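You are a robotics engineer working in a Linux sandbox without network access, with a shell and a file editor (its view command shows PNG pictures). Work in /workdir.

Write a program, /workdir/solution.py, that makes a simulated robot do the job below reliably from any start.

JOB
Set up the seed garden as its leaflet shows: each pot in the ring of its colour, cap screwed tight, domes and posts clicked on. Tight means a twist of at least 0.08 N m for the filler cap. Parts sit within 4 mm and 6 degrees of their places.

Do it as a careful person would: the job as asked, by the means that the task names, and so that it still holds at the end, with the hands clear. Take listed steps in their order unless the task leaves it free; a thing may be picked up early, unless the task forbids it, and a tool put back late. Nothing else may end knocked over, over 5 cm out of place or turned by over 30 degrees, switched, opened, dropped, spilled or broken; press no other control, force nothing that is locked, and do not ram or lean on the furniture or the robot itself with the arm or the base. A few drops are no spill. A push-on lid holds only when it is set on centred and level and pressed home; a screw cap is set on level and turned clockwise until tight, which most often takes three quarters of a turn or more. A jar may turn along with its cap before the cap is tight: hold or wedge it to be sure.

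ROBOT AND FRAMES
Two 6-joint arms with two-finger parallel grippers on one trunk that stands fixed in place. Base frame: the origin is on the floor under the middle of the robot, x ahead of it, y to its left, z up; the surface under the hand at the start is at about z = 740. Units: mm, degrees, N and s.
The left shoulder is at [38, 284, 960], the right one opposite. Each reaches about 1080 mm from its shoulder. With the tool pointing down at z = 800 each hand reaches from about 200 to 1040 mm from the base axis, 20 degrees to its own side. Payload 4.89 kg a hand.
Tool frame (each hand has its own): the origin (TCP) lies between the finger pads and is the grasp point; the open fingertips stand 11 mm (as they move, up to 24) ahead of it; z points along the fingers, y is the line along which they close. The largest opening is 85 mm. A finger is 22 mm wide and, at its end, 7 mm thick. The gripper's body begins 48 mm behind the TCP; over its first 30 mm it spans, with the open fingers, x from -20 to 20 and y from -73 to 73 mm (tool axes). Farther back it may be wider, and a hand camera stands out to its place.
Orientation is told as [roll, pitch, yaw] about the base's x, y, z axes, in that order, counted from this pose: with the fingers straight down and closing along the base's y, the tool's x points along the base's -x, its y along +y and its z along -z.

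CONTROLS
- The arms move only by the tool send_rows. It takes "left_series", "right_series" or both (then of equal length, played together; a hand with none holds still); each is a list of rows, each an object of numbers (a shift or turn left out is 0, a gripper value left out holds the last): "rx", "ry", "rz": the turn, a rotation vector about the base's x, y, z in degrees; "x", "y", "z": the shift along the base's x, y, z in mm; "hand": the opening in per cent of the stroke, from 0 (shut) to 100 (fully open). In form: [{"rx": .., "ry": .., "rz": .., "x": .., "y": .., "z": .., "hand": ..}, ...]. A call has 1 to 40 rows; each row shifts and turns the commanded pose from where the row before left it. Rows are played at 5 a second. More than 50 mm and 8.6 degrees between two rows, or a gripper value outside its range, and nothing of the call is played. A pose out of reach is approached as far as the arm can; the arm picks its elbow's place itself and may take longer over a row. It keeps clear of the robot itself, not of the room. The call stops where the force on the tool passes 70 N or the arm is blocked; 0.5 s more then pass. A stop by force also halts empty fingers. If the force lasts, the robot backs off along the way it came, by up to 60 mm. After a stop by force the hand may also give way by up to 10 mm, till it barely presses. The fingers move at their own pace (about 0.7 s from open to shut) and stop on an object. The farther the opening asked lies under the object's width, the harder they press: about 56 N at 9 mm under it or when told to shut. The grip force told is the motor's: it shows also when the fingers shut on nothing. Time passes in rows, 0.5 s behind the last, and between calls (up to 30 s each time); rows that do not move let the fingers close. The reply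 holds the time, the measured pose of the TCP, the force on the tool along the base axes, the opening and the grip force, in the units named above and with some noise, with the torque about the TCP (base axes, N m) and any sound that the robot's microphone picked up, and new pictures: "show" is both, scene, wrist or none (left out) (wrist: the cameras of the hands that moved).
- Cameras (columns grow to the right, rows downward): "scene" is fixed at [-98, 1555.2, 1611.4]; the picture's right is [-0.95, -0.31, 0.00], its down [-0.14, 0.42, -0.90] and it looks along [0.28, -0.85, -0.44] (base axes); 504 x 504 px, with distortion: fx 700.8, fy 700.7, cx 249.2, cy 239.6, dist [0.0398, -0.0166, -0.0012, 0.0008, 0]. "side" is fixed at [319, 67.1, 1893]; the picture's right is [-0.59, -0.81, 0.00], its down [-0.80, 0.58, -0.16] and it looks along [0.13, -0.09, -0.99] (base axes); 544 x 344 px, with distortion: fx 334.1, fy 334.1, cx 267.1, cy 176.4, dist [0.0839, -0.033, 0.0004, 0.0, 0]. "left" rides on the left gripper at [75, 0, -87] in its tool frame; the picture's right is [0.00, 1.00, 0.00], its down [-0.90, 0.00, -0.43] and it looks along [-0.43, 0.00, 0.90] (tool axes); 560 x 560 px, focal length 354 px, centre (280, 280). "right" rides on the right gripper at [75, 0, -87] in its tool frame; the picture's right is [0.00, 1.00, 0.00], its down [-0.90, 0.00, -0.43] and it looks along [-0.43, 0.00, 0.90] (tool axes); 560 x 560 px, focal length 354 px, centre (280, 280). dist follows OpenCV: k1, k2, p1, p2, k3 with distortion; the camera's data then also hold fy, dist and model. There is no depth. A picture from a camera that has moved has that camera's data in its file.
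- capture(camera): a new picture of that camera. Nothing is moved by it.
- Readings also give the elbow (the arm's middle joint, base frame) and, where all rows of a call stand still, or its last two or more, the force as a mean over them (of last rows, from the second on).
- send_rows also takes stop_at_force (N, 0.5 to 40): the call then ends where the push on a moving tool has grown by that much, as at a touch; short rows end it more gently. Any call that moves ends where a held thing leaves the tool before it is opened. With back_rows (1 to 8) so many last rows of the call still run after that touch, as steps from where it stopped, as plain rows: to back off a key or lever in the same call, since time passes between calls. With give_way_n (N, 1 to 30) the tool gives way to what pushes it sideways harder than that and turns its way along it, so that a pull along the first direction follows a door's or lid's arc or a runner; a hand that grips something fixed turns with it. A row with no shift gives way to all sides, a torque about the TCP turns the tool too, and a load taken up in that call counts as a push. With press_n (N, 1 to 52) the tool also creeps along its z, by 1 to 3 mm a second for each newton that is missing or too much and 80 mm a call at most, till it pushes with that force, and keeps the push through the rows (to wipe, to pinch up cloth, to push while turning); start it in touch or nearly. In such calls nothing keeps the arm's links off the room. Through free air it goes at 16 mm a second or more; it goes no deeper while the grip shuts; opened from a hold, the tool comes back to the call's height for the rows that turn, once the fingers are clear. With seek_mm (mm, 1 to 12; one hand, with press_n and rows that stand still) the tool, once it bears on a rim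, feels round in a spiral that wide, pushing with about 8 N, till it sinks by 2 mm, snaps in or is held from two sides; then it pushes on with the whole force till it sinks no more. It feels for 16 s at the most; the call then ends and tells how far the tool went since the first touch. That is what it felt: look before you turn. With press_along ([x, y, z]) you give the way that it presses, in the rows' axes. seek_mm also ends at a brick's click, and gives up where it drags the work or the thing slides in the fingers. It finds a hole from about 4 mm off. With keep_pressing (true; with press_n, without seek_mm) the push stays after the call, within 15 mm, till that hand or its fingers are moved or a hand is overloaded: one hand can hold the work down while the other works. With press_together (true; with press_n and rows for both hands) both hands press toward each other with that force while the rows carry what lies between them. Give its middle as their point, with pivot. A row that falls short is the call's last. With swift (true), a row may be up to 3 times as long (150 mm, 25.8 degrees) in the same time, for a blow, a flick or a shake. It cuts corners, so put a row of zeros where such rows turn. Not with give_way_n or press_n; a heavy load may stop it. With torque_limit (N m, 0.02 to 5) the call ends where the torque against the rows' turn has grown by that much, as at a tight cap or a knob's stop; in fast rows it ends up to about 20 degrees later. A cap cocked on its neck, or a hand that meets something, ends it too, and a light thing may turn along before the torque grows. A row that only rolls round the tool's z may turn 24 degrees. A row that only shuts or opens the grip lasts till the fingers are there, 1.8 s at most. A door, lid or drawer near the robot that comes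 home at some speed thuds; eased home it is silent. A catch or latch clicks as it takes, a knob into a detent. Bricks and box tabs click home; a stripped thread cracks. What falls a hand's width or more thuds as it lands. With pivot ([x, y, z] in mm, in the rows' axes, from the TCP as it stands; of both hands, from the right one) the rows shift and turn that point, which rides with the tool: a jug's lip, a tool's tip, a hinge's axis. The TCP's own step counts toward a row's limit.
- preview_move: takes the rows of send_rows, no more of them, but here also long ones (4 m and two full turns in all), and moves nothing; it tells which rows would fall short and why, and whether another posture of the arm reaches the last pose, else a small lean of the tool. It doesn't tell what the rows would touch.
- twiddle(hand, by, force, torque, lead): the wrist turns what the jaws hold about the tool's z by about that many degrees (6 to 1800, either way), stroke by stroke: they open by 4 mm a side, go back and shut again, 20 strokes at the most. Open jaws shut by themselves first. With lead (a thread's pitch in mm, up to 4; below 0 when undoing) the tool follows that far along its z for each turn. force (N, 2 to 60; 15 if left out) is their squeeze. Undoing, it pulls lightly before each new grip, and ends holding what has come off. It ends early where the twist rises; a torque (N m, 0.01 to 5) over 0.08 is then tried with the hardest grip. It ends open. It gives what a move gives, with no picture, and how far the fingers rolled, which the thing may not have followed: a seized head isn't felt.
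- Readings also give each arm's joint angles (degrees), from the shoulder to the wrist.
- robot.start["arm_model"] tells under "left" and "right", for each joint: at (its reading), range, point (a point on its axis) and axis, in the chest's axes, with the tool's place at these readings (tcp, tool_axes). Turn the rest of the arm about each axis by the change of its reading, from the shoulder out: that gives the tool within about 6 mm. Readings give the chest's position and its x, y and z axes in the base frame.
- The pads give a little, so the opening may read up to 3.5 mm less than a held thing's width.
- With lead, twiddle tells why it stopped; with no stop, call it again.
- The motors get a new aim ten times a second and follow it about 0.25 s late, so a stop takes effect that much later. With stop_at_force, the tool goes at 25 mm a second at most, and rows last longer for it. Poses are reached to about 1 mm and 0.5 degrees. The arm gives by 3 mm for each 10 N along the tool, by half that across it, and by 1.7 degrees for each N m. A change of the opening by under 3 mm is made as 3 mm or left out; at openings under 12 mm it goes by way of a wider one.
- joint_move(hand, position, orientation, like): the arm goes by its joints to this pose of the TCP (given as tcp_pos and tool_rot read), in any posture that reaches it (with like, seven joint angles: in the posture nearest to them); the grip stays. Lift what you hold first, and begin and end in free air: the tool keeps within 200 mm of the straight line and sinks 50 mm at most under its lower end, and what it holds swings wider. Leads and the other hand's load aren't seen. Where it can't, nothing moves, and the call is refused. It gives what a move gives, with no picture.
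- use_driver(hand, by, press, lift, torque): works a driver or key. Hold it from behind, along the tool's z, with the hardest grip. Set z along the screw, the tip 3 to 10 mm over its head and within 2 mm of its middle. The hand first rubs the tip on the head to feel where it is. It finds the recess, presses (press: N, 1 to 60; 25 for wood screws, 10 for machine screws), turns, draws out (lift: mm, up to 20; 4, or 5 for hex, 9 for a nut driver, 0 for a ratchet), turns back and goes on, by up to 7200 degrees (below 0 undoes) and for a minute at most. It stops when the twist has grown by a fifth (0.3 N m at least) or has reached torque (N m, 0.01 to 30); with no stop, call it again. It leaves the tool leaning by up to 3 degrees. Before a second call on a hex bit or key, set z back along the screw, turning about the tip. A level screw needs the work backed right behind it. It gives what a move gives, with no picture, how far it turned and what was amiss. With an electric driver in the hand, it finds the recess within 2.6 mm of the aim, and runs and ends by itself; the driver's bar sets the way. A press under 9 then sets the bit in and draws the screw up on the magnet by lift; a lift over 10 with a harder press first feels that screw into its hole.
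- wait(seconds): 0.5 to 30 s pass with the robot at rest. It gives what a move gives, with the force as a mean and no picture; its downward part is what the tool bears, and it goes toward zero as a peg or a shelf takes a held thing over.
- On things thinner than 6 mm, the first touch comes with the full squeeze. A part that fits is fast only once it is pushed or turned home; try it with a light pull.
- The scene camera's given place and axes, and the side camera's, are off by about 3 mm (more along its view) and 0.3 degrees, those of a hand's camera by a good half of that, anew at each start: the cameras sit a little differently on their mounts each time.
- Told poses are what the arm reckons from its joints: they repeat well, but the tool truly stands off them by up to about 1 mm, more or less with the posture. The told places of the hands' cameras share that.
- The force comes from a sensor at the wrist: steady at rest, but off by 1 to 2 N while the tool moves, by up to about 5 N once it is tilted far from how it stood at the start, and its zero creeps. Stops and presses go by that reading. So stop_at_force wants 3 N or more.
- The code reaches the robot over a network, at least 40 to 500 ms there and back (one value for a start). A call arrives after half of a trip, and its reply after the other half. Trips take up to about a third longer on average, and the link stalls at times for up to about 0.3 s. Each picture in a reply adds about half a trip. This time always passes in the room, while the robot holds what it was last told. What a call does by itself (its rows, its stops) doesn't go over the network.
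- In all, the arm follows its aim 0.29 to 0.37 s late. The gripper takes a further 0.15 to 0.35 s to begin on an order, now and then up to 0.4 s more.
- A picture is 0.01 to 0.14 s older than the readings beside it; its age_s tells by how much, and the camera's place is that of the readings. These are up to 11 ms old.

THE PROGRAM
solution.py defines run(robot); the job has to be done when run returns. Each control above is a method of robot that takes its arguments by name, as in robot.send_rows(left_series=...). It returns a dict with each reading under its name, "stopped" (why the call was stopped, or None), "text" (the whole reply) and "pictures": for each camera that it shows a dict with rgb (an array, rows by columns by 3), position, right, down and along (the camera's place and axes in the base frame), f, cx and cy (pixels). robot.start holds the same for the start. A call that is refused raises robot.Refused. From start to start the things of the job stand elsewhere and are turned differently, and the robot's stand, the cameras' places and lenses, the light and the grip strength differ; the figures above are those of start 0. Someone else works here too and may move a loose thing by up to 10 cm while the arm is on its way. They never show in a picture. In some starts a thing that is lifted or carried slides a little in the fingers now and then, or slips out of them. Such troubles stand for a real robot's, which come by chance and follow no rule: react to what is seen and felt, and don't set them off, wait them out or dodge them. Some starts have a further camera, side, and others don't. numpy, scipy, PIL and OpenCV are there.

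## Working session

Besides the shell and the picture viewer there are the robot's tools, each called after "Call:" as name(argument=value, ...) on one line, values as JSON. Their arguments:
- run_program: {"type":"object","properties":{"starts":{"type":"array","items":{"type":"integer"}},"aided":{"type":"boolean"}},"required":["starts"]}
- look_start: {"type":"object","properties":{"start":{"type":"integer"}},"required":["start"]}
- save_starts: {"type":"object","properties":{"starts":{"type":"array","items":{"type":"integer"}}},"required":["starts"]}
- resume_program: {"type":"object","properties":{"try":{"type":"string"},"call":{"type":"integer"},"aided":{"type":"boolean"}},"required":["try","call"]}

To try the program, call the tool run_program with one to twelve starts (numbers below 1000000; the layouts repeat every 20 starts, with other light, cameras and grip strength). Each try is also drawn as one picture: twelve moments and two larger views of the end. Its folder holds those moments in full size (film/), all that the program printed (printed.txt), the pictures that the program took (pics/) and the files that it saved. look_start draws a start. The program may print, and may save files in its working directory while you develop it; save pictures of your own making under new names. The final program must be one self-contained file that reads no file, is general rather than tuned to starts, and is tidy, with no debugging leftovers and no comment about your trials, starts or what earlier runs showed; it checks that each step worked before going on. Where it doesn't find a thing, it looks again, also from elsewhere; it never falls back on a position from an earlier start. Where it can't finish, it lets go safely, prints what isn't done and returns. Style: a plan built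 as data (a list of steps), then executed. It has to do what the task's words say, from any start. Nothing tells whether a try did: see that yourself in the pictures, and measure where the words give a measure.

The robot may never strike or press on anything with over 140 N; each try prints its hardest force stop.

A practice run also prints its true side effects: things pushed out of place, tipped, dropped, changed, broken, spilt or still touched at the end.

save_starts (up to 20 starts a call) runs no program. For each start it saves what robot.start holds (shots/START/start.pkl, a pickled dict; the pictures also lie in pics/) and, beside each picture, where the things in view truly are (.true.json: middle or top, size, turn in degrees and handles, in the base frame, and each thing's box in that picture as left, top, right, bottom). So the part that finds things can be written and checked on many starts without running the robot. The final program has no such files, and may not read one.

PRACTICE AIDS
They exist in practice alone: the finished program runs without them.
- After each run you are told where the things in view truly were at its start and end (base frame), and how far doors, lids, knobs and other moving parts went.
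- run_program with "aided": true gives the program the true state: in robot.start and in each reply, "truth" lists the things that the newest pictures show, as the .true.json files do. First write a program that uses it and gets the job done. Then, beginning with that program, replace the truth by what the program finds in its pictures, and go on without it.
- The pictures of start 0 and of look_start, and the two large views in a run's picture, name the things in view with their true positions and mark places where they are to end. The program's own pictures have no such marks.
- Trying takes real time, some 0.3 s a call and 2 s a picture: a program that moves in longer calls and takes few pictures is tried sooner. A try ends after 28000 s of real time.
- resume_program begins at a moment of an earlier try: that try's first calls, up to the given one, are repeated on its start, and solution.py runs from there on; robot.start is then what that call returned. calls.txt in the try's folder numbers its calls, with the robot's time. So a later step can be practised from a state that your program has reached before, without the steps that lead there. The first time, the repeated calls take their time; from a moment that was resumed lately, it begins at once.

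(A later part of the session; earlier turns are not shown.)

```bash
cd /workdir && ls && wc -l src/*.py && cat src/p1_vision.py
```

```text
build.py
cs.py
dev.py
domes.py
ed.py
ends.py
ev.py
grid.py
lg.sh
m0.py
m1.py
m2.py
m3.py
m4.py
pics
prof.py
rescore.py
runs
shots
show.py
side.py
solution.py
src
src_025
start0
stats.py
t.png
t1.png
t1.py
t2.png
t2.py
t3.py
t4.py
tools_list.py
up.py
v
x_side.py
  127 src/hooks.py
  589 src/p1_vision.py
  163 src/p2_arm.py
  358 src/p3_bench.py
  220 src/p4_job.py
 1457 total
"""Sets up the seed garden as its leaflet shows.

Each part is found with a hand's camera by fitting its drawn shape to the edges in the
picture.  It is measured again in the fingers just over its place, set in by feel, and
checked in a new picture before the next step of PLAN begins.
Lengths are in mm, angles in degrees; a pose is a 4 x 4 matrix.
"""
from dataclasses import dataclass, field, replace
from functools import cached_property
from itertools import count, product

import cv2
import numpy as np
from scipy.spatial.transform import Rotation


# ---------------------------------------------------------------------------- poses

def shift(x=0.0, y=0.0, z=0.0):
    pose = np.eye(4)
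    pose[:3, 3] = x, y, z
    return pose


def turn(x=0.0, y=0.0, z=0.0):
    """The turn by a rotation vector."""
    pose = np.eye(4)
    pose[:3, :3] = Rotation.from_rotvec([x, y, z], degrees=True).as_matrix()
    return pose


def inverse(pose):
    return np.linalg.inv(pose)


def carry(pose, points):
    return np.asarray(points, float) @ pose[:3, :3].T + pose[:3, 3]


def origin(pose):
    return pose[:3, 3].copy()


def moved_to(pose, point):
    return shift(*(point - origin(pose))) @ pose


def heading(pose):
    return float(np.degrees(np.arctan2(pose[1, 0], pose[0, 0])))


def turn_between(first, second):
    """The rotation vector, in base axes, that takes the first pose's axes to the second's."""
    return Rotation.from_matrix(second[:3, :3] @ first[:3, :3].T).as_rotvec(degrees=True)


def length(vector):
    return float(np.linalg.norm(vector))


def unit(vectors):
    return vectors / np.maximum(np.linalg.norm(vectors, axis=-1, keepdims=True), 1e-9)


def spread(first, last):
    return np.linspace(first, last, int(abs(last - first) / 8) + 2)


# ---------------------------------------------------------------------------- shapes
# An edge yields sample points with their tangents and the way out of the surface that it
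# bounds.  Its cue tells that surface from its surroundings: a colour, "light", "dark" or "any".

@dataclass
class Rim:
    """A level circle; half is +1 for the arc that faces the eye, -1 for the far one."""
    z: float
    radius: float
    cue: str
    half: int = 0
    centre: tuple = (0, 0)

    def sample(self, eye):
        angle = np.linspace(0, 2 * np.pi, int(np.clip(2.2 * self.radius, 12, 40)), endpoint=False)
        out = np.c_[np.cos(angle), np.sin(angle), 0 * angle]
        points = np.array([*self.centre, self.z]) + self.radius * out
        facing = np.sum(unit(eye - points) * out, axis=1)
        keep = facing * self.half >= (0.08 if self.half > 0 else 0)
        if eye[2] < self.z:
            out = 0.2 * out + [0, 0, -1 if self.half > 0 and self.z < 5 else 1]
        return points[keep], np.cross([0, 0, 1], out)[keep], out[keep]


@dataclass
class Flank:
    """The two outlines of a cone from radius r0 at z0 to radius r1 at z1."""
    z0: float
    r0: float
    z1: float
    r1: float
    cue: str
    centre: tuple = (0, 0)

    def sample(self, eye):
        to_eye = eye[:2] - self.centre
        slope = (self.r1 - self.r0) / (self.z1 - self.z0)
        cosine = (self.r0 + slope * (eye[2] - self.z0)) / max(length(to_eye), 1e-6)
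        if abs(cosine) > 0.9:
            return np.zeros((3, 0, 3))
        z = np.linspace(self.z0, self.z1, int(np.clip((self.z1 - self.z0) / 3, 3, 24)))
        angle = np.arctan2(to_eye[1], to_eye[0]) + np.repeat([1, -1], len(z)) * np.arccos(cosine)
        out = np.c_[np.cos(angle), np.sin(angle), 0 * angle]
        z = np.tile(z, 2)[:, None]
        points = np.array([*self.centre, 0]) + (self.r0 + slope * (z - self.z0)) * out + z * [0, 0, 1]
        return points, slope * out + [0, 0, 1], out


@dataclass
class Frame:
    """The straight sides of a level rectangle, without its round corners."""
    z: float
    half_x: float
    half_y: float
    corner: float
    cue: str
    centre: tuple = (0, 0)
    sides: int = 4    # with 2, only its ends along x

    def sample(self, eye):
        points, outs = [], []
        for out in np.array([[1, 0, 0], [-1, 0, 0], [0, 1, 0], [0, -1, 0]])[:self.sides]:
            reach, span = (self.half_x, self.half_y) if out[0] else (self.half_y, self.half_x)
            along = np.linspace(-1, 1, int(np.clip(span / 4, 5, 26)))[:, None] * (span - self.corner)
            points.append(np.array([*self.centre, self.z]) + reach * out + along * np.cross([0, 0, 1], out))
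            outs.append(np.tile(out, (len(along), 1)))
        outs = np.concatenate(outs).astype(float)
        return np.concatenate(points), np.cross([0, 0, 1], outs), outs


@dataclass
class Cone:
    z0: float
    r0: float
    z1: float
    r1: float
    centre: tuple = (0, 0)

    def gap(self, points):
        """How far the points lie outside; below zero inside."""
        z = points[..., 2]
        radius = np.interp(z, [self.z0, self.z1], [self.r0, self.r1])
        aside = np.linalg.norm(points[..., :2] - self.centre, axis=-1) - radius
        return np.maximum(aside, np.maximum(self.z0 - z, z - self.z1))

    def points(self):
        z, angle = np.meshgrid(spread(self.z0, self.z1), np.radians(np.arange(0, 360, 15)))
        radius = np.interp(z, [self.z0, self.z1], [self.r0, self.r1])
        return np.stack([radius * np.cos(angle), radius * np.sin(angle), z], -1).reshape(-1, 3) + [*self.centre, 0]


@dataclass
class Box:
    x: tuple
    y: tuple
    z: tuple

    def gap(self, points):
        low, high = np.sort([self.x, self.y, self.z]).T
        return np.max(np.maximum(low - points, points - high), axis=-1)

    def points(self):
        return np.stack(np.meshgrid(spread(*self.x), spread(*self.y), spread(*self.z)), -1).reshape(-1, 3)


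@dataclass
class Shape:
    """Edges to look for and solids that hide or hinder, with the origin under the middle."""
    name: str
    height: float
    radius: float
    edges: list
    solids: list
    round: bool = True
    flat: float = 1.0    # the share of its width along y that a grip leaves it
    tint: str = None     # the colour by which it is told from others of its shape

    @cached_property
    def points(self):
        return np.concatenate([solid.points() for solid in self.solids])

    def outline(self, eye):
        parts = [edge.sample(eye) for edge in self.edges]
        cues = np.repeat([edge.cue for edge in self.edges], [len(part[0]) for part in parts])
        return (*(np.concatenate([part[i] for part in parts]) * [1, self.flat, 1] for i in range(3)), cues)


RING_COLOURS = ("green", "purple", "yellow", "orange")
RINGS = dict(zip(RING_COLOURS, [(-99, -20), (-33, -20), (33, -20), (99, -20)]))
SLEEVE, NECK, HANDLE = (-66, 34), (66, 34), (0, 31)
PEGS = [(157, -20), (-157, -20)]

TANK = Shape("tank", 75, 175, [
    Frame(74.5, 139.6, 59.7, 16, "light"), Frame(74.5, 136.6, 56.7, 14, "dark"),
    Frame(74.5, 139.6, 59.7, 16, "sage"), Frame(2, 140, 60, 16, "sage"),
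    Rim(33.3, 17.3, "light", 0, SLEEVE), Rim(33.3, 13.9, "dark", 0, SLEEVE),
    *[Frame(29, 14.5, 14.7, 4, "light", (np.sign(x) * 156.5, y)) for x, y in PEGS],
    *[Frame(29, 14.5, 14.7, 4, "sage", (np.sign(x) * 156.5, y)) for x, y in PEGS]],
    [*[Box((-140, 140), (side * 57, side * 60), (0, 75)) for side in (1, -1)],
     *[Box((side * 137, side * 140), (-60, 60), (0, 75)) for side in (1, -1)],
     Cone(0, 17.3, 22, 17.3, SLEEVE)], round=False)

LUG = Shape("lug", 43, 21, [
    Frame(29.3, 14.7, 14.7, 4, "sage"), Frame(29.3, 14.7, 14.7, 4, "light"),
    *2 * [Rim(42.3, 3.7, "any"), Rim(29.5, 4, "any", 1)]],
    [Box((-14.7, 14.7), (-14.7, 14.7), (0, 29)), Cone(29, 3.7, 42, 3.7)])

RACK = Shape("rack", 22, 42, [], [Box((-19, 19), (-38, 38), (0, 22))])

DECK = Shape("deck", 10.5, 155, [
    *[Rim(10.5, 25.4, colour, 0, ring) for colour, ring in RINGS.items()],
    Frame(10.4, 143.1, 63.1, 18, "light"), Rim(10.5, 7.4, "dark", 0, SLEEVE), Rim(21.5, 10.2, "dark", 0, NECK)],
    [Box((-143, 143), (-63, 63), (7.5, 10.5)), Box((-136, 136), (-56, 56), (0, 7.5)),
     Box((-28, 28), (25, 37), (10.5, 31)), Cone(10.5, 14, 21.5, 14, NECK)], round=False)

BAR = Shape("lamp bar", 14, 172, [
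    Frame(14, 120.1, 10, 2, "sage"), Frame(13.9, 171.1, 20, 10, "light"),
    *7 * [Frame(14, 120.1, 10, 2, "sage", sides=2)], *[Rim(14, 4.8, "dark", 0, (x, 0)) for x, _ in PEGS]],
    [Box((-171, 171), (-20, 20), (0, 14))], round=False)

FLOAT = Shape("float", 79, 13, [
    Rim(77.3, 5, "red", -1), Flank(69, 5, 76, 5, "red"), Rim(68, 5, "red", 1), Flank(24, 5, 65, 5, "any"),
    Rim(18.5, 13.1, "light"), Flank(3, 13.1, 16, 13.1, "any"), Rim(1, 13.1, "any", 1)],
    [Cone(0, 13, 18.5, 13), Cone(18.5, 5, 79, 5)])

CAP = Shape("cap", 15.5, 17, [
    Rim(14.8, 16.9, "sage", -1), Rim(14.8, 16.9, "light", 1), Rim(0, 16.8, "any", 1)],
    [Cone(0, 17, 15, 17)])

SEATED_POT = Shape("pot", 59.3, 21, [
    *2 * [Rim(58.7, 13.9, "dark")], Rim(59.3, 17.2, "light", 1), Rim(53.3, 20.7, "light", 1)],
    [Cone(0, 12.2, 41, 16), Cone(41, 20.8, 53.3, 20.8), Cone(53.3, 17.2, 59.3, 17.2)])
POTS = {colour: replace(SEATED_POT, name=colour + " pot", tint=colour, edges=[
    Rim(58.3, 13.3, "dark"), Rim(59.3, 17.2, "light", 1), Rim(53.3, 20.7, "light", 1), Rim(59.3, 17.2, colour, -1),
    Rim(53.3, 20.8, colour, -1), Flank(42, 20.8, 52, 20.8, colour)]) for colour in RING_COLOURS}
BARE_POTS = {colour: replace(pot, edges=[*pot.edges, Flank(3, 12.5, 40, 15.9, colour), Rim(0.3, 12.1, colour, 1)])
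             for colour, pot in POTS.items()}

SPONGE = Shape("sponge", 65.5, 12.5, [
    Rim(65.2, 12.4, "any", -1), Rim(65.2, 12.4, "light", 1), *2 * [Rim(65.4, 2.8, "dark")],
    Flank(26, 10, 63, 12.3, "any")],
    [Cone(0, 8.4, 65.2, 12.4)], tint="brown")
HELD_SPONGE = replace(SPONGE, edges=[
    Rim(65.2, 12.4, "dark", -1), Flank(3, 8.6, 52, 11.6, "any"), Rim(0.5, 8.1, "any", 1)])

DOME = Shape("dome", 31, 20.6, [
    Rim(26, 20, "any", -1), Flank(2, 20.6, 24, 20.5, "any"), Rim(0.5, 20.7, "any", 1)],
    [Cone(0, 20.5, 26, 20.3), Cone(26, 20, 30, 8)], tint="blue")

POST = Shape("post", 156, 7.5, [
    Rim(154.4, 3.9, "dark", -1), Flank(142, 3.9, 153, 3.9, "dark"), Rim(140, 3.9, "dark", 1),
    Rim(140, 7.2, "light"), Flank(12, 7.45, 137, 7.45, "any"), Rim(0, 7.45, "any", 1)],
    [Cone(0, 7.5, 140, 7.5), Cone(140, 3.9, 155, 3.9)])


def fingertips(opening):
    """How far the fingertips stand ahead of the TCP."""
    return 24.0 - 13.0 * (max(opening - 10, 0) / 75) ** 2


def gripper(opening):
    """The hand's solids in the tool frame."""
    tip, half = fingertips(opening), opening / 2
    solids = [Box((-20, 20), (-40, 40), (-80, -48)), Cone(-300, 52, -70, 40), Cone(-300, 28, -64, 24, (72, 0))]
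    for side in (1, -1):
        solids += [Box((-11, 11), (side * half, side * (half + 7)), (tip - 38, tip)),
                   Box((-8, 8), (side * half, side * (half + 13)), (tip - 38, tip - 6)),
                   Box((-18, 18), (side * (half + 1), side * (half + 20)), (-60, tip - 38)),
                   Box((-14, 14), (side * half, side * (half / 2 + 52)), (-80, tip - 38))]
    return solids


@dataclass(eq=False)
class Thing:
    shape: Shape
    pose: np.ndarray
    score: float = 0.0

    def gap(self, points):
        local = carry(inverse(self.pose), points) / [1, self.shape.flat, 1]
        return np.min([solid.gap(local) for solid in self.shape.solids], axis=0)

    @property
    def points(self):
        return carry(self.pose, self.shape.points)


# ---------------------------------------------------------------------------- pictures
# Colour: hue, hue tolerance, least saturation, most saturation, least value, most value.
COLOURS = {
    "sage": (143, 24, 0.08, 0.42, 0.12, 2), "red": (1, 9, 0.42, 2, 0.2, 2),
    "green": (121, 14, 0.24, 2, 0.05, 2), "purple": (264, 16, 0.22, 2, 0.05, 2),
    "yellow": (48, 12, 0.36, 2, 0.12, 2), "orange": (19, 11, 0.45, 2, 0.12, 2),
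    "brown": (23, 8, 0.25, 0.75, 0.05, 0.85), "blue": (203, 18, 0.07, 0.5, 0.15, 2)}


def white_of(rgb):
    """The camera's colour cast, from the picture's light and nearly grey parts."""
    pixels = rgb[::4, ::4].reshape(-1, 3).astype(float)
    top = pixels.max(axis=1)
    pixels = pixels[(top < 245) & (top > 90) & (np.ptp(pixels, axis=1) < 0.22 * top)]
    if len(pixels) < 200:
        return np.ones(3)
    pixels = pixels[pixels.sum(axis=1) >= np.median(pixels.sum(axis=1))]
    return np.median(pixels / pixels.mean(axis=1, keepdims=True), axis=0)


def read(image, pixels):
    """The image's values at the pixels, interpolated."""
    flat = np.clip(np.nan_to_num(pixels.reshape(-1, 2)), 0, np.array(image.shape[1::-1]) - 1.001)
    column, row = flat.astype(int).T
    right, down = (flat % 1).T.reshape(2, -1, *[1] * (image.ndim - 2))
    values = ((image[row, column] * (1 - right) + image[row, column + 1] * right) * (1 - down)
              + (image[row + 1, column] * (1 - right) + image[row + 1, column + 1] * right) * down)
    return values.reshape(pixels.shape[:-1] + image.shape[2:])


@dataclass(eq=False)
class Rig:
    """What is learnt about one arm and its camera."""
    mount: np.ndarray                                             # the camera in the tool frame
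    skew: np.ndarray = field(default_factory=lambda: np.eye(4))   # the hand's lean that its readings don't tell
    lift: float = 0.0                                             # makes its heights agree with the other arm's
    white: np.ndarray = None                                      # the camera's colour cast

    def tool(self, reading):
        return moved_to(self.skew @ reading, origin(reading) + [0, 0, self.lift])


class View:
    """A picture of a hand's camera, with the hand's pose and opening at that time."""

    def __init__(self, picture, rig, reading, opening):
        self.rig, self.reading, self.opening = rig, reading, opening
        self.focal, self.middle = picture["f"], np.array([picture["cx"], picture["cy"]]) - 0.5
        balanced = np.minimum(picture["rgb"] * (rig.white.max() / rig.white / 255), 1)
        self.rgb = cv2.GaussianBlur(balanced.astype(np.float32), (0, 0), 0.7)
        self.maps = {}

    @property
    def pose(self):
        return self.rig.tool(self.reading) @ self.rig.mount

    def project(self, points):
        local = carry(inverse(self.pose), points)
        return self.focal * local[..., :2] / np.maximum(local[..., 2:], 1.0) + self.middle

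    def project_edges(self, points, tangents, outs):
        """The pixels of edge points, and the edges' outward normals in the picture."""
        pixels = self.project(points)
        normals = unit(self.project(points + 0.05 * tangents) - pixels)[..., ::-1] * [1, -1]
        outward = np.sum(normals * (self.project(points + 0.05 * outs) - pixels), axis=-1, keepdims=True)
        return pixels, np.where(outward < 0, -normals, normals)

    @cached_property
    def free(self):
        """One where the picture shows the room, zero on its border and round the gripper."""
        mask = np.zeros(self.rgb.shape[:2], np.uint8)
        mask[2:-2, 2:-2] = 1
        for box in gripper(self.opening):
            if isinstance(box, Box):
                corners = [(x, y, z) for x in box.x for y in box.y for z in box.z]
                hull = cv2.convexHull(self.project(carry(self.rig.tool(self.reading), corners)).astype(np.int32))
                cv2.fillConvexPoly(mask, hull, 0)
        return cv2.erode(mask, np.ones((9, 9), np.uint8)).astype(np.float32)

    def map(self, cue, blur=0.0):
        """How much each pixel is of a colour; for the other cues its brightness, or all its channels."""
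        if (cue, blur) not in self.maps:
            if blur:
                image = cv2.GaussianBlur(self.map(cue), (0, 0), blur).reshape(self.map(cue).shape)
            elif cue not in COLOURS:
                image = self.rgb if cue == "any" else self.rgb.mean(axis=2, keepdims=True)
            else:
                hue, saturation, value = cv2.split(cv2.cvtColor(self.rgb, cv2.COLOR_RGB2HSV))
                middle, tolerance, s_low, s_high, v_low, v_high = COLOURS[cue]
                glare = np.clip((value - 0.82) / 0.15, 0, 1)    # it shifts hues and washes them out
                tolerance, s_low = tolerance + 10 * glare, s_low * (1 - 0.4 * glare)
                margins = [(tolerance - np.abs((hue - middle + 180) % 360 - 180)) / 4,
                           (saturation - s_low) / (0.3 * s_low), (s_high - saturation) / 0.1,
                           (value - v_low) / 0.06, (v_high - value) / 0.1]
                image = np.clip(0.5 + np.min(margins, axis=0), 0, 1).astype(np.float32)
            self.maps[cue, blur] = image
        return self.maps[cue, blur]

    def agreement(self, pixels, normals, cues, reach, blur=0.0):
        """How well the two sides of each edge point bear out its cue, from -1 to 1.

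        The edge points run along the first axis."""
        result = np.zeros(pixels.shape[:-1])
        for cue in set(cues):
            chosen = cues == cue
            inside, outside = (read(self.map(cue, blur), pixels[chosen] + side * reach * normals[chosen])
                               for side in (-1, 1))
            step = inside - outside
            if cue not in COLOURS:
                step = {"light": step, "dark": -step, "any": np.abs(step)}[cue].max(axis=-1)
                step = step / np.minimum(0.02 + 0.08 * (inside + outside).mean(axis=-1), 0.12)
            result[chosen] = np.clip(step, -1, 1)
        return result

    def find_edges(self, pixels, normals, cues, reach):
        """For each edge point the offset along its normal to the likeliest edge, and that edge's quality."""
        offsets = np.arange(-reach - 1, reach + 1.01, 0.5)
        line = pixels[:, None] + offsets[:, None] * normals[:, None]
        sideways = normals[:, None, ::-1] * [1, -1]
        profile = sum(read(self.rgb, line + step * sideways) for step in (-1, 0, 1)) / 3
        slope = np.linalg.norm(profile[:, 2:] - profile[:, :-2], axis=2)
        before, here, after = slope[:, :-2], slope[:, 1:-1], slope[:, 2:]
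        offsets, line = offsets[2:-2], line[:, 2:-2]
        quality = np.clip(2 * self.agreement(line, np.broadcast_to(normals[:, None], line.shape), cues, 2.0), 0, 1)
        quality *= np.clip(here / 0.02 - 0.5, 0, 1) * ((here >= before) & (here > after))
        best = np.argmax(quality * np.sqrt(here) * np.exp(-(offsets / reach) ** 2), axis=1)
        pick = np.arange(len(best)), best
        fine = 0.25 * (before - after)[pick] / np.minimum((before - 2 * here + after)[pick], -1e-6)
        inside, outside = (np.clip((read(self.rgb, line[pick] + side * normals).min(axis=1) - 0.93) / 0.06, 0, 1)
                           for side in (-3, 3))   # overexposed white spreads over its edge
        return offsets[best] + np.clip(fine, -0.25, 0.25) + 0.55 * (outside - inside), quality[pick]


# ---------------------------------------------------------------------------- finding and measuring

def visible_outline(shape, pose, view, others):
    """The edge points, in the base frame, that neither the thing itself nor anything else hides."""
    eye = origin(view.pose)
    points, tangents, outs, cues = shape.outline(carry(inverse(pose), eye))
    points, tangents, outs = carry(pose, points), tangents @ pose[:3, :3].T, outs @ pose[:3, :3].T
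    steps = np.r_[2.5:100:2.5, 100:length(eye - origin(pose)):5]
    rays = points[:, None] + steps[:, None] * unit(eye - points)[:, None]
    seen = read(view.free, view.project(points)) > 0.99
    seen &= Thing(shape, pose).gap(rays).min(axis=1) > -0.6
    for other in others:
        if length((origin(other.pose) - origin(pose))[:2]) < shape.radius + other.shape.radius + 160:
            seen[seen] &= other.gap(rays[seen]).min(axis=1, initial=1) > -0.3
    return points[seen], tangents[seen], outs[seen], cues[seen]


def rate(shape, pose, views, others=()):
    """The share of the visible outline that the pictures bear out.

    Little outline earns little, and so does a thing of the wrong colour."""
    found, coloured = [], []
    for view in views:
        points, tangents, outs, cues = visible_outline(shape, pose, view, others)
        middle = view.project(carry(pose, [0, 0, 0.85 * shape.height]) + square(9, 3))
        showing = read(view.free, middle)
        if shape.tint and showing @ read(view.map(shape.tint), middle) < 0.35 * showing.sum():
            return 0.0
        pixels, normals = view.project_edges(points, tangents, outs)
        offsets, quality = view.find_edges(pixels, normals, cues, 2.5)
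        found.extend(quality * np.exp(-(offsets / 1.3) ** 4))
        for colour in COLOURS.keys() & set(cues):
            coloured.extend(read(view.map(colour), (pixels - 2 * normals)[cues == colour]))
    share = sum(found) / max(len(found), 20 if shape.round else 70)
    return float(min(share, 0.25 + np.mean(coloured)) if len(coloured) > 10 else share)


def match(shape, pose, view, others, reach):
    """The visible edge points, their normals in the picture, and the offsets and qualities of the edges found."""
    points, tangents, outs, cues = visible_outline(shape, pose, view, others)
    pixels, normals = view.project_edges(points, tangents, outs)
    return points, normals, *view.find_edges(pixels, normals, cues, reach)


def robust_step(rows, misses, weights, prior, reach):
    """The step in some unknowns that best explains the misses, heedless of outliers.

    The unknowns are counted in their own likely sizes, and stand at prior now."""
    step = np.zeros(len(prior))
    for tolerance in np.geomspace(reach, max(reach / 5, 0.45), 6):
        weight = weights / (1 + ((misses - rows @ step) / tolerance) ** 2) ** 1.5
        stiffness = rows.T @ (weight[:, None] * rows) + np.eye(len(prior))
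        step = np.linalg.solve(stiffness, rows.T @ (weight * misses) - prior)
    return step


def fit(shape, pose, views, slack, others=(), frame=None, reaches=(5, 4, 3, 2, 2)):
    """Moves a shape from its guessed pose onto the edges in the pictures.

    slack: how far it may shift and turn along and about the axes of frame (by default the base's
    axes at the shape's origin)."""
    frame = shift(*origin(pose)) if frame is None else frame
    guess, change = pose, np.zeros(6)
    for reach in reaches:
        evidence = []
        for view in views:
            points, normals, offsets, quality = match(shape, pose, view, others, reach)
            local = carry(inverse(view.pose), points)
            push = np.c_[normals, -np.sum(normals * local[:, :2], axis=1) / local[:, 2]] * view.focal / local[:, 2:]
            push = push @ view.pose[:3, :3].T @ frame[:3, :3]
            twist = np.radians(np.cross(carry(inverse(frame), points), push))
            evidence.append((np.c_[push, twist] * slack, offsets, quality))
        change += robust_step(*map(np.concatenate, zip(*evidence)), change, reach)
        pose = frame @ shift(*(change * slack)[:3]) @ turn(*(change * slack)[3:]) @ inverse(frame) @ guess
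    return Thing(shape, pose, rate(shape, pose, views, others))


def fit_rig(shape, pose, views, others):
    """Fits the camera's mount and the arm's skew to pictures of a level thing from several sides.

    Gives the thing's pose, and its score in the picture that bears it out least."""
    rig, mount, skew = views[0].rig, views[0].rig.mount, views[0].rig.skew
    slack = np.r_[8, 8, 8, 3, 3, 3, 3, 0.3, 0.3, 0.3, 0.5, 0.5, np.full(3 * len(views), 0.4)]

    def assume(change):
        """Sets the rig accordingly; gives the thing's pose for each picture, as the readings err a little."""
        place, spin, offset, tilt, lean, errors = np.split(change * slack, [3, 4, 7, 10, 12])
        rig.mount, rig.skew = mount @ shift(*offset) @ turn(*tilt), turn(*lean) @ skew
        return [shift(*place + error) @ pose @ turn(z=spin[0]) for error in errors.reshape(-1, 3)]

    def across(change):
        """Where the matched points come to lie in the pictures, measured along their normals."""
        return np.concatenate([np.sum(view.project(carry(seen, own)) * normal, axis=1)
                               for view, seen, own, normal in zip(views, assume(change), owns, normals)])

    change = np.zeros(len(slack))
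    for reach in (10, 8, 6, 4, 3, 2, 2):
        poses = assume(change)
        points, normals, offsets, quality = zip(*(match(shape, seen, view, others, reach)
                                                  for seen, view in zip(poses, views)))
        owns = [carry(inverse(seen), matched) for seen, matched in zip(poses, points)]
        rows = np.array([across(change + nudge) - across(change) for nudge in 0.01 * np.eye(len(slack))]).T / 0.01
        change += robust_step(rows, np.concatenate(offsets), np.concatenate(quality), change, reach)
    poses = assume(change)
    score = min(rate(shape, seen, [view], others) for seen, view in zip(poses, views))
    return Thing(shape, np.mean(poses, axis=0), score)


def rough_scores(shape, pose, shifts, view, step):
    """How well the picture suits the shape at pose plus each of the shifts, to within step."""
    eye = origin(view.pose)
    points, tangents, outs, cues = shape.outline(carry(inverse(pose), eye))
    if not shape.round:
        points, tangents, outs, cues = points[::3], tangents[::3], outs[::3], cues[::3]
    axes, points = pose[:3, :3].T, carry(pose, points)
    _, normals = view.project_edges(points, tangents @ axes, outs @ axes)
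    pixels = view.project(points[:, None] + shifts)
    reach = max(1.5, round(0.7 * step * view.focal / length(eye - origin(pose))))
    agreement = view.agreement(pixels, np.broadcast_to(normals[:, None], pixels.shape), cues, reach, reach / 2)
    weights = np.where(cues == "any", 0.6, 1.0)
    return weights @ (np.maximum(agreement, -0.3) * read(view.free, pixels)) / weights.sum()


def square(half, step):
    ticks = np.arange(-half, half + 1e-6, step)
    return np.stack([*np.meshgrid(ticks, ticks), np.zeros((len(ticks),) * 2)], axis=-1).reshape(-1, 3)


LEVEL_SLACK = (8, 8, 0.7, 0, 0, 4)


def search(shape, view, centre, half, others=(), attitude=np.eye(4), turns=(0,), most=6):
    """Things of this shape with their origin at centre's height and within half of it, the best first.

    They are looked for in the attitude turned about the vertical by each of turns."""
    step, tile = (2.5, 20) if shape.round else (9, 72)
    tile = min(tile, step * np.ceil(half / step))
    tiles = int(np.ceil((half - tile) / (2 * tile)))
    shifts, seeds = square(tile, step), []
    colours = [cue for cue in [shape.tint] + [edge.cue for edge in shape.edges] if cue in COLOURS]
    for place in centre + square(2 * tile * tiles, 2 * tile):
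        around = view.project(place + square(tile + shape.radius, step) + [0, 0, 0.9 * shape.height * attitude[2, 2]])
        showing = read(view.free, around) * (read(view.map(colours[0], 2), around) if colours else 1)
        if showing.max() > 0.3:
            for angle in turns:
                pose = shift(*place) @ turn(z=angle) @ attitude
                scores = rough_scores(shape, pose, shifts, view, step)
                seeds.append((scores.max(), shift(*shifts[scores.argmax()]) @ pose))
    tried, found = [], []
    for _, pose in sorted(seeds, key=lambda seed: -seed[0]):
        if len(tried) < most and all(length(origin(pose) - origin(other)) > 12
                                     or length(turn_between(pose, other)) > 20 for other in tried):
            tried.append(pose)
            if len(turns) > 1:
                shifts = square(step, step / 3)
                options = [moved_to(turn(z=angle) @ pose, origin(pose)) for angle in np.linspace(-4, 4, 9)]
                scores = np.array([rough_scores(shape, option, shifts, view, 3) for option in options])
                best = np.unravel_index(scores.argmax(), scores.shape)
                pose = shift(*shifts[best[1]]) @ options[best[0]]
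            found.append(fit(shape, pose, [view], LEVEL_SLACK, others, reaches=(4, 3, 2, 2)))
    return sorted(found, key=lambda thing: -thing.score)
```

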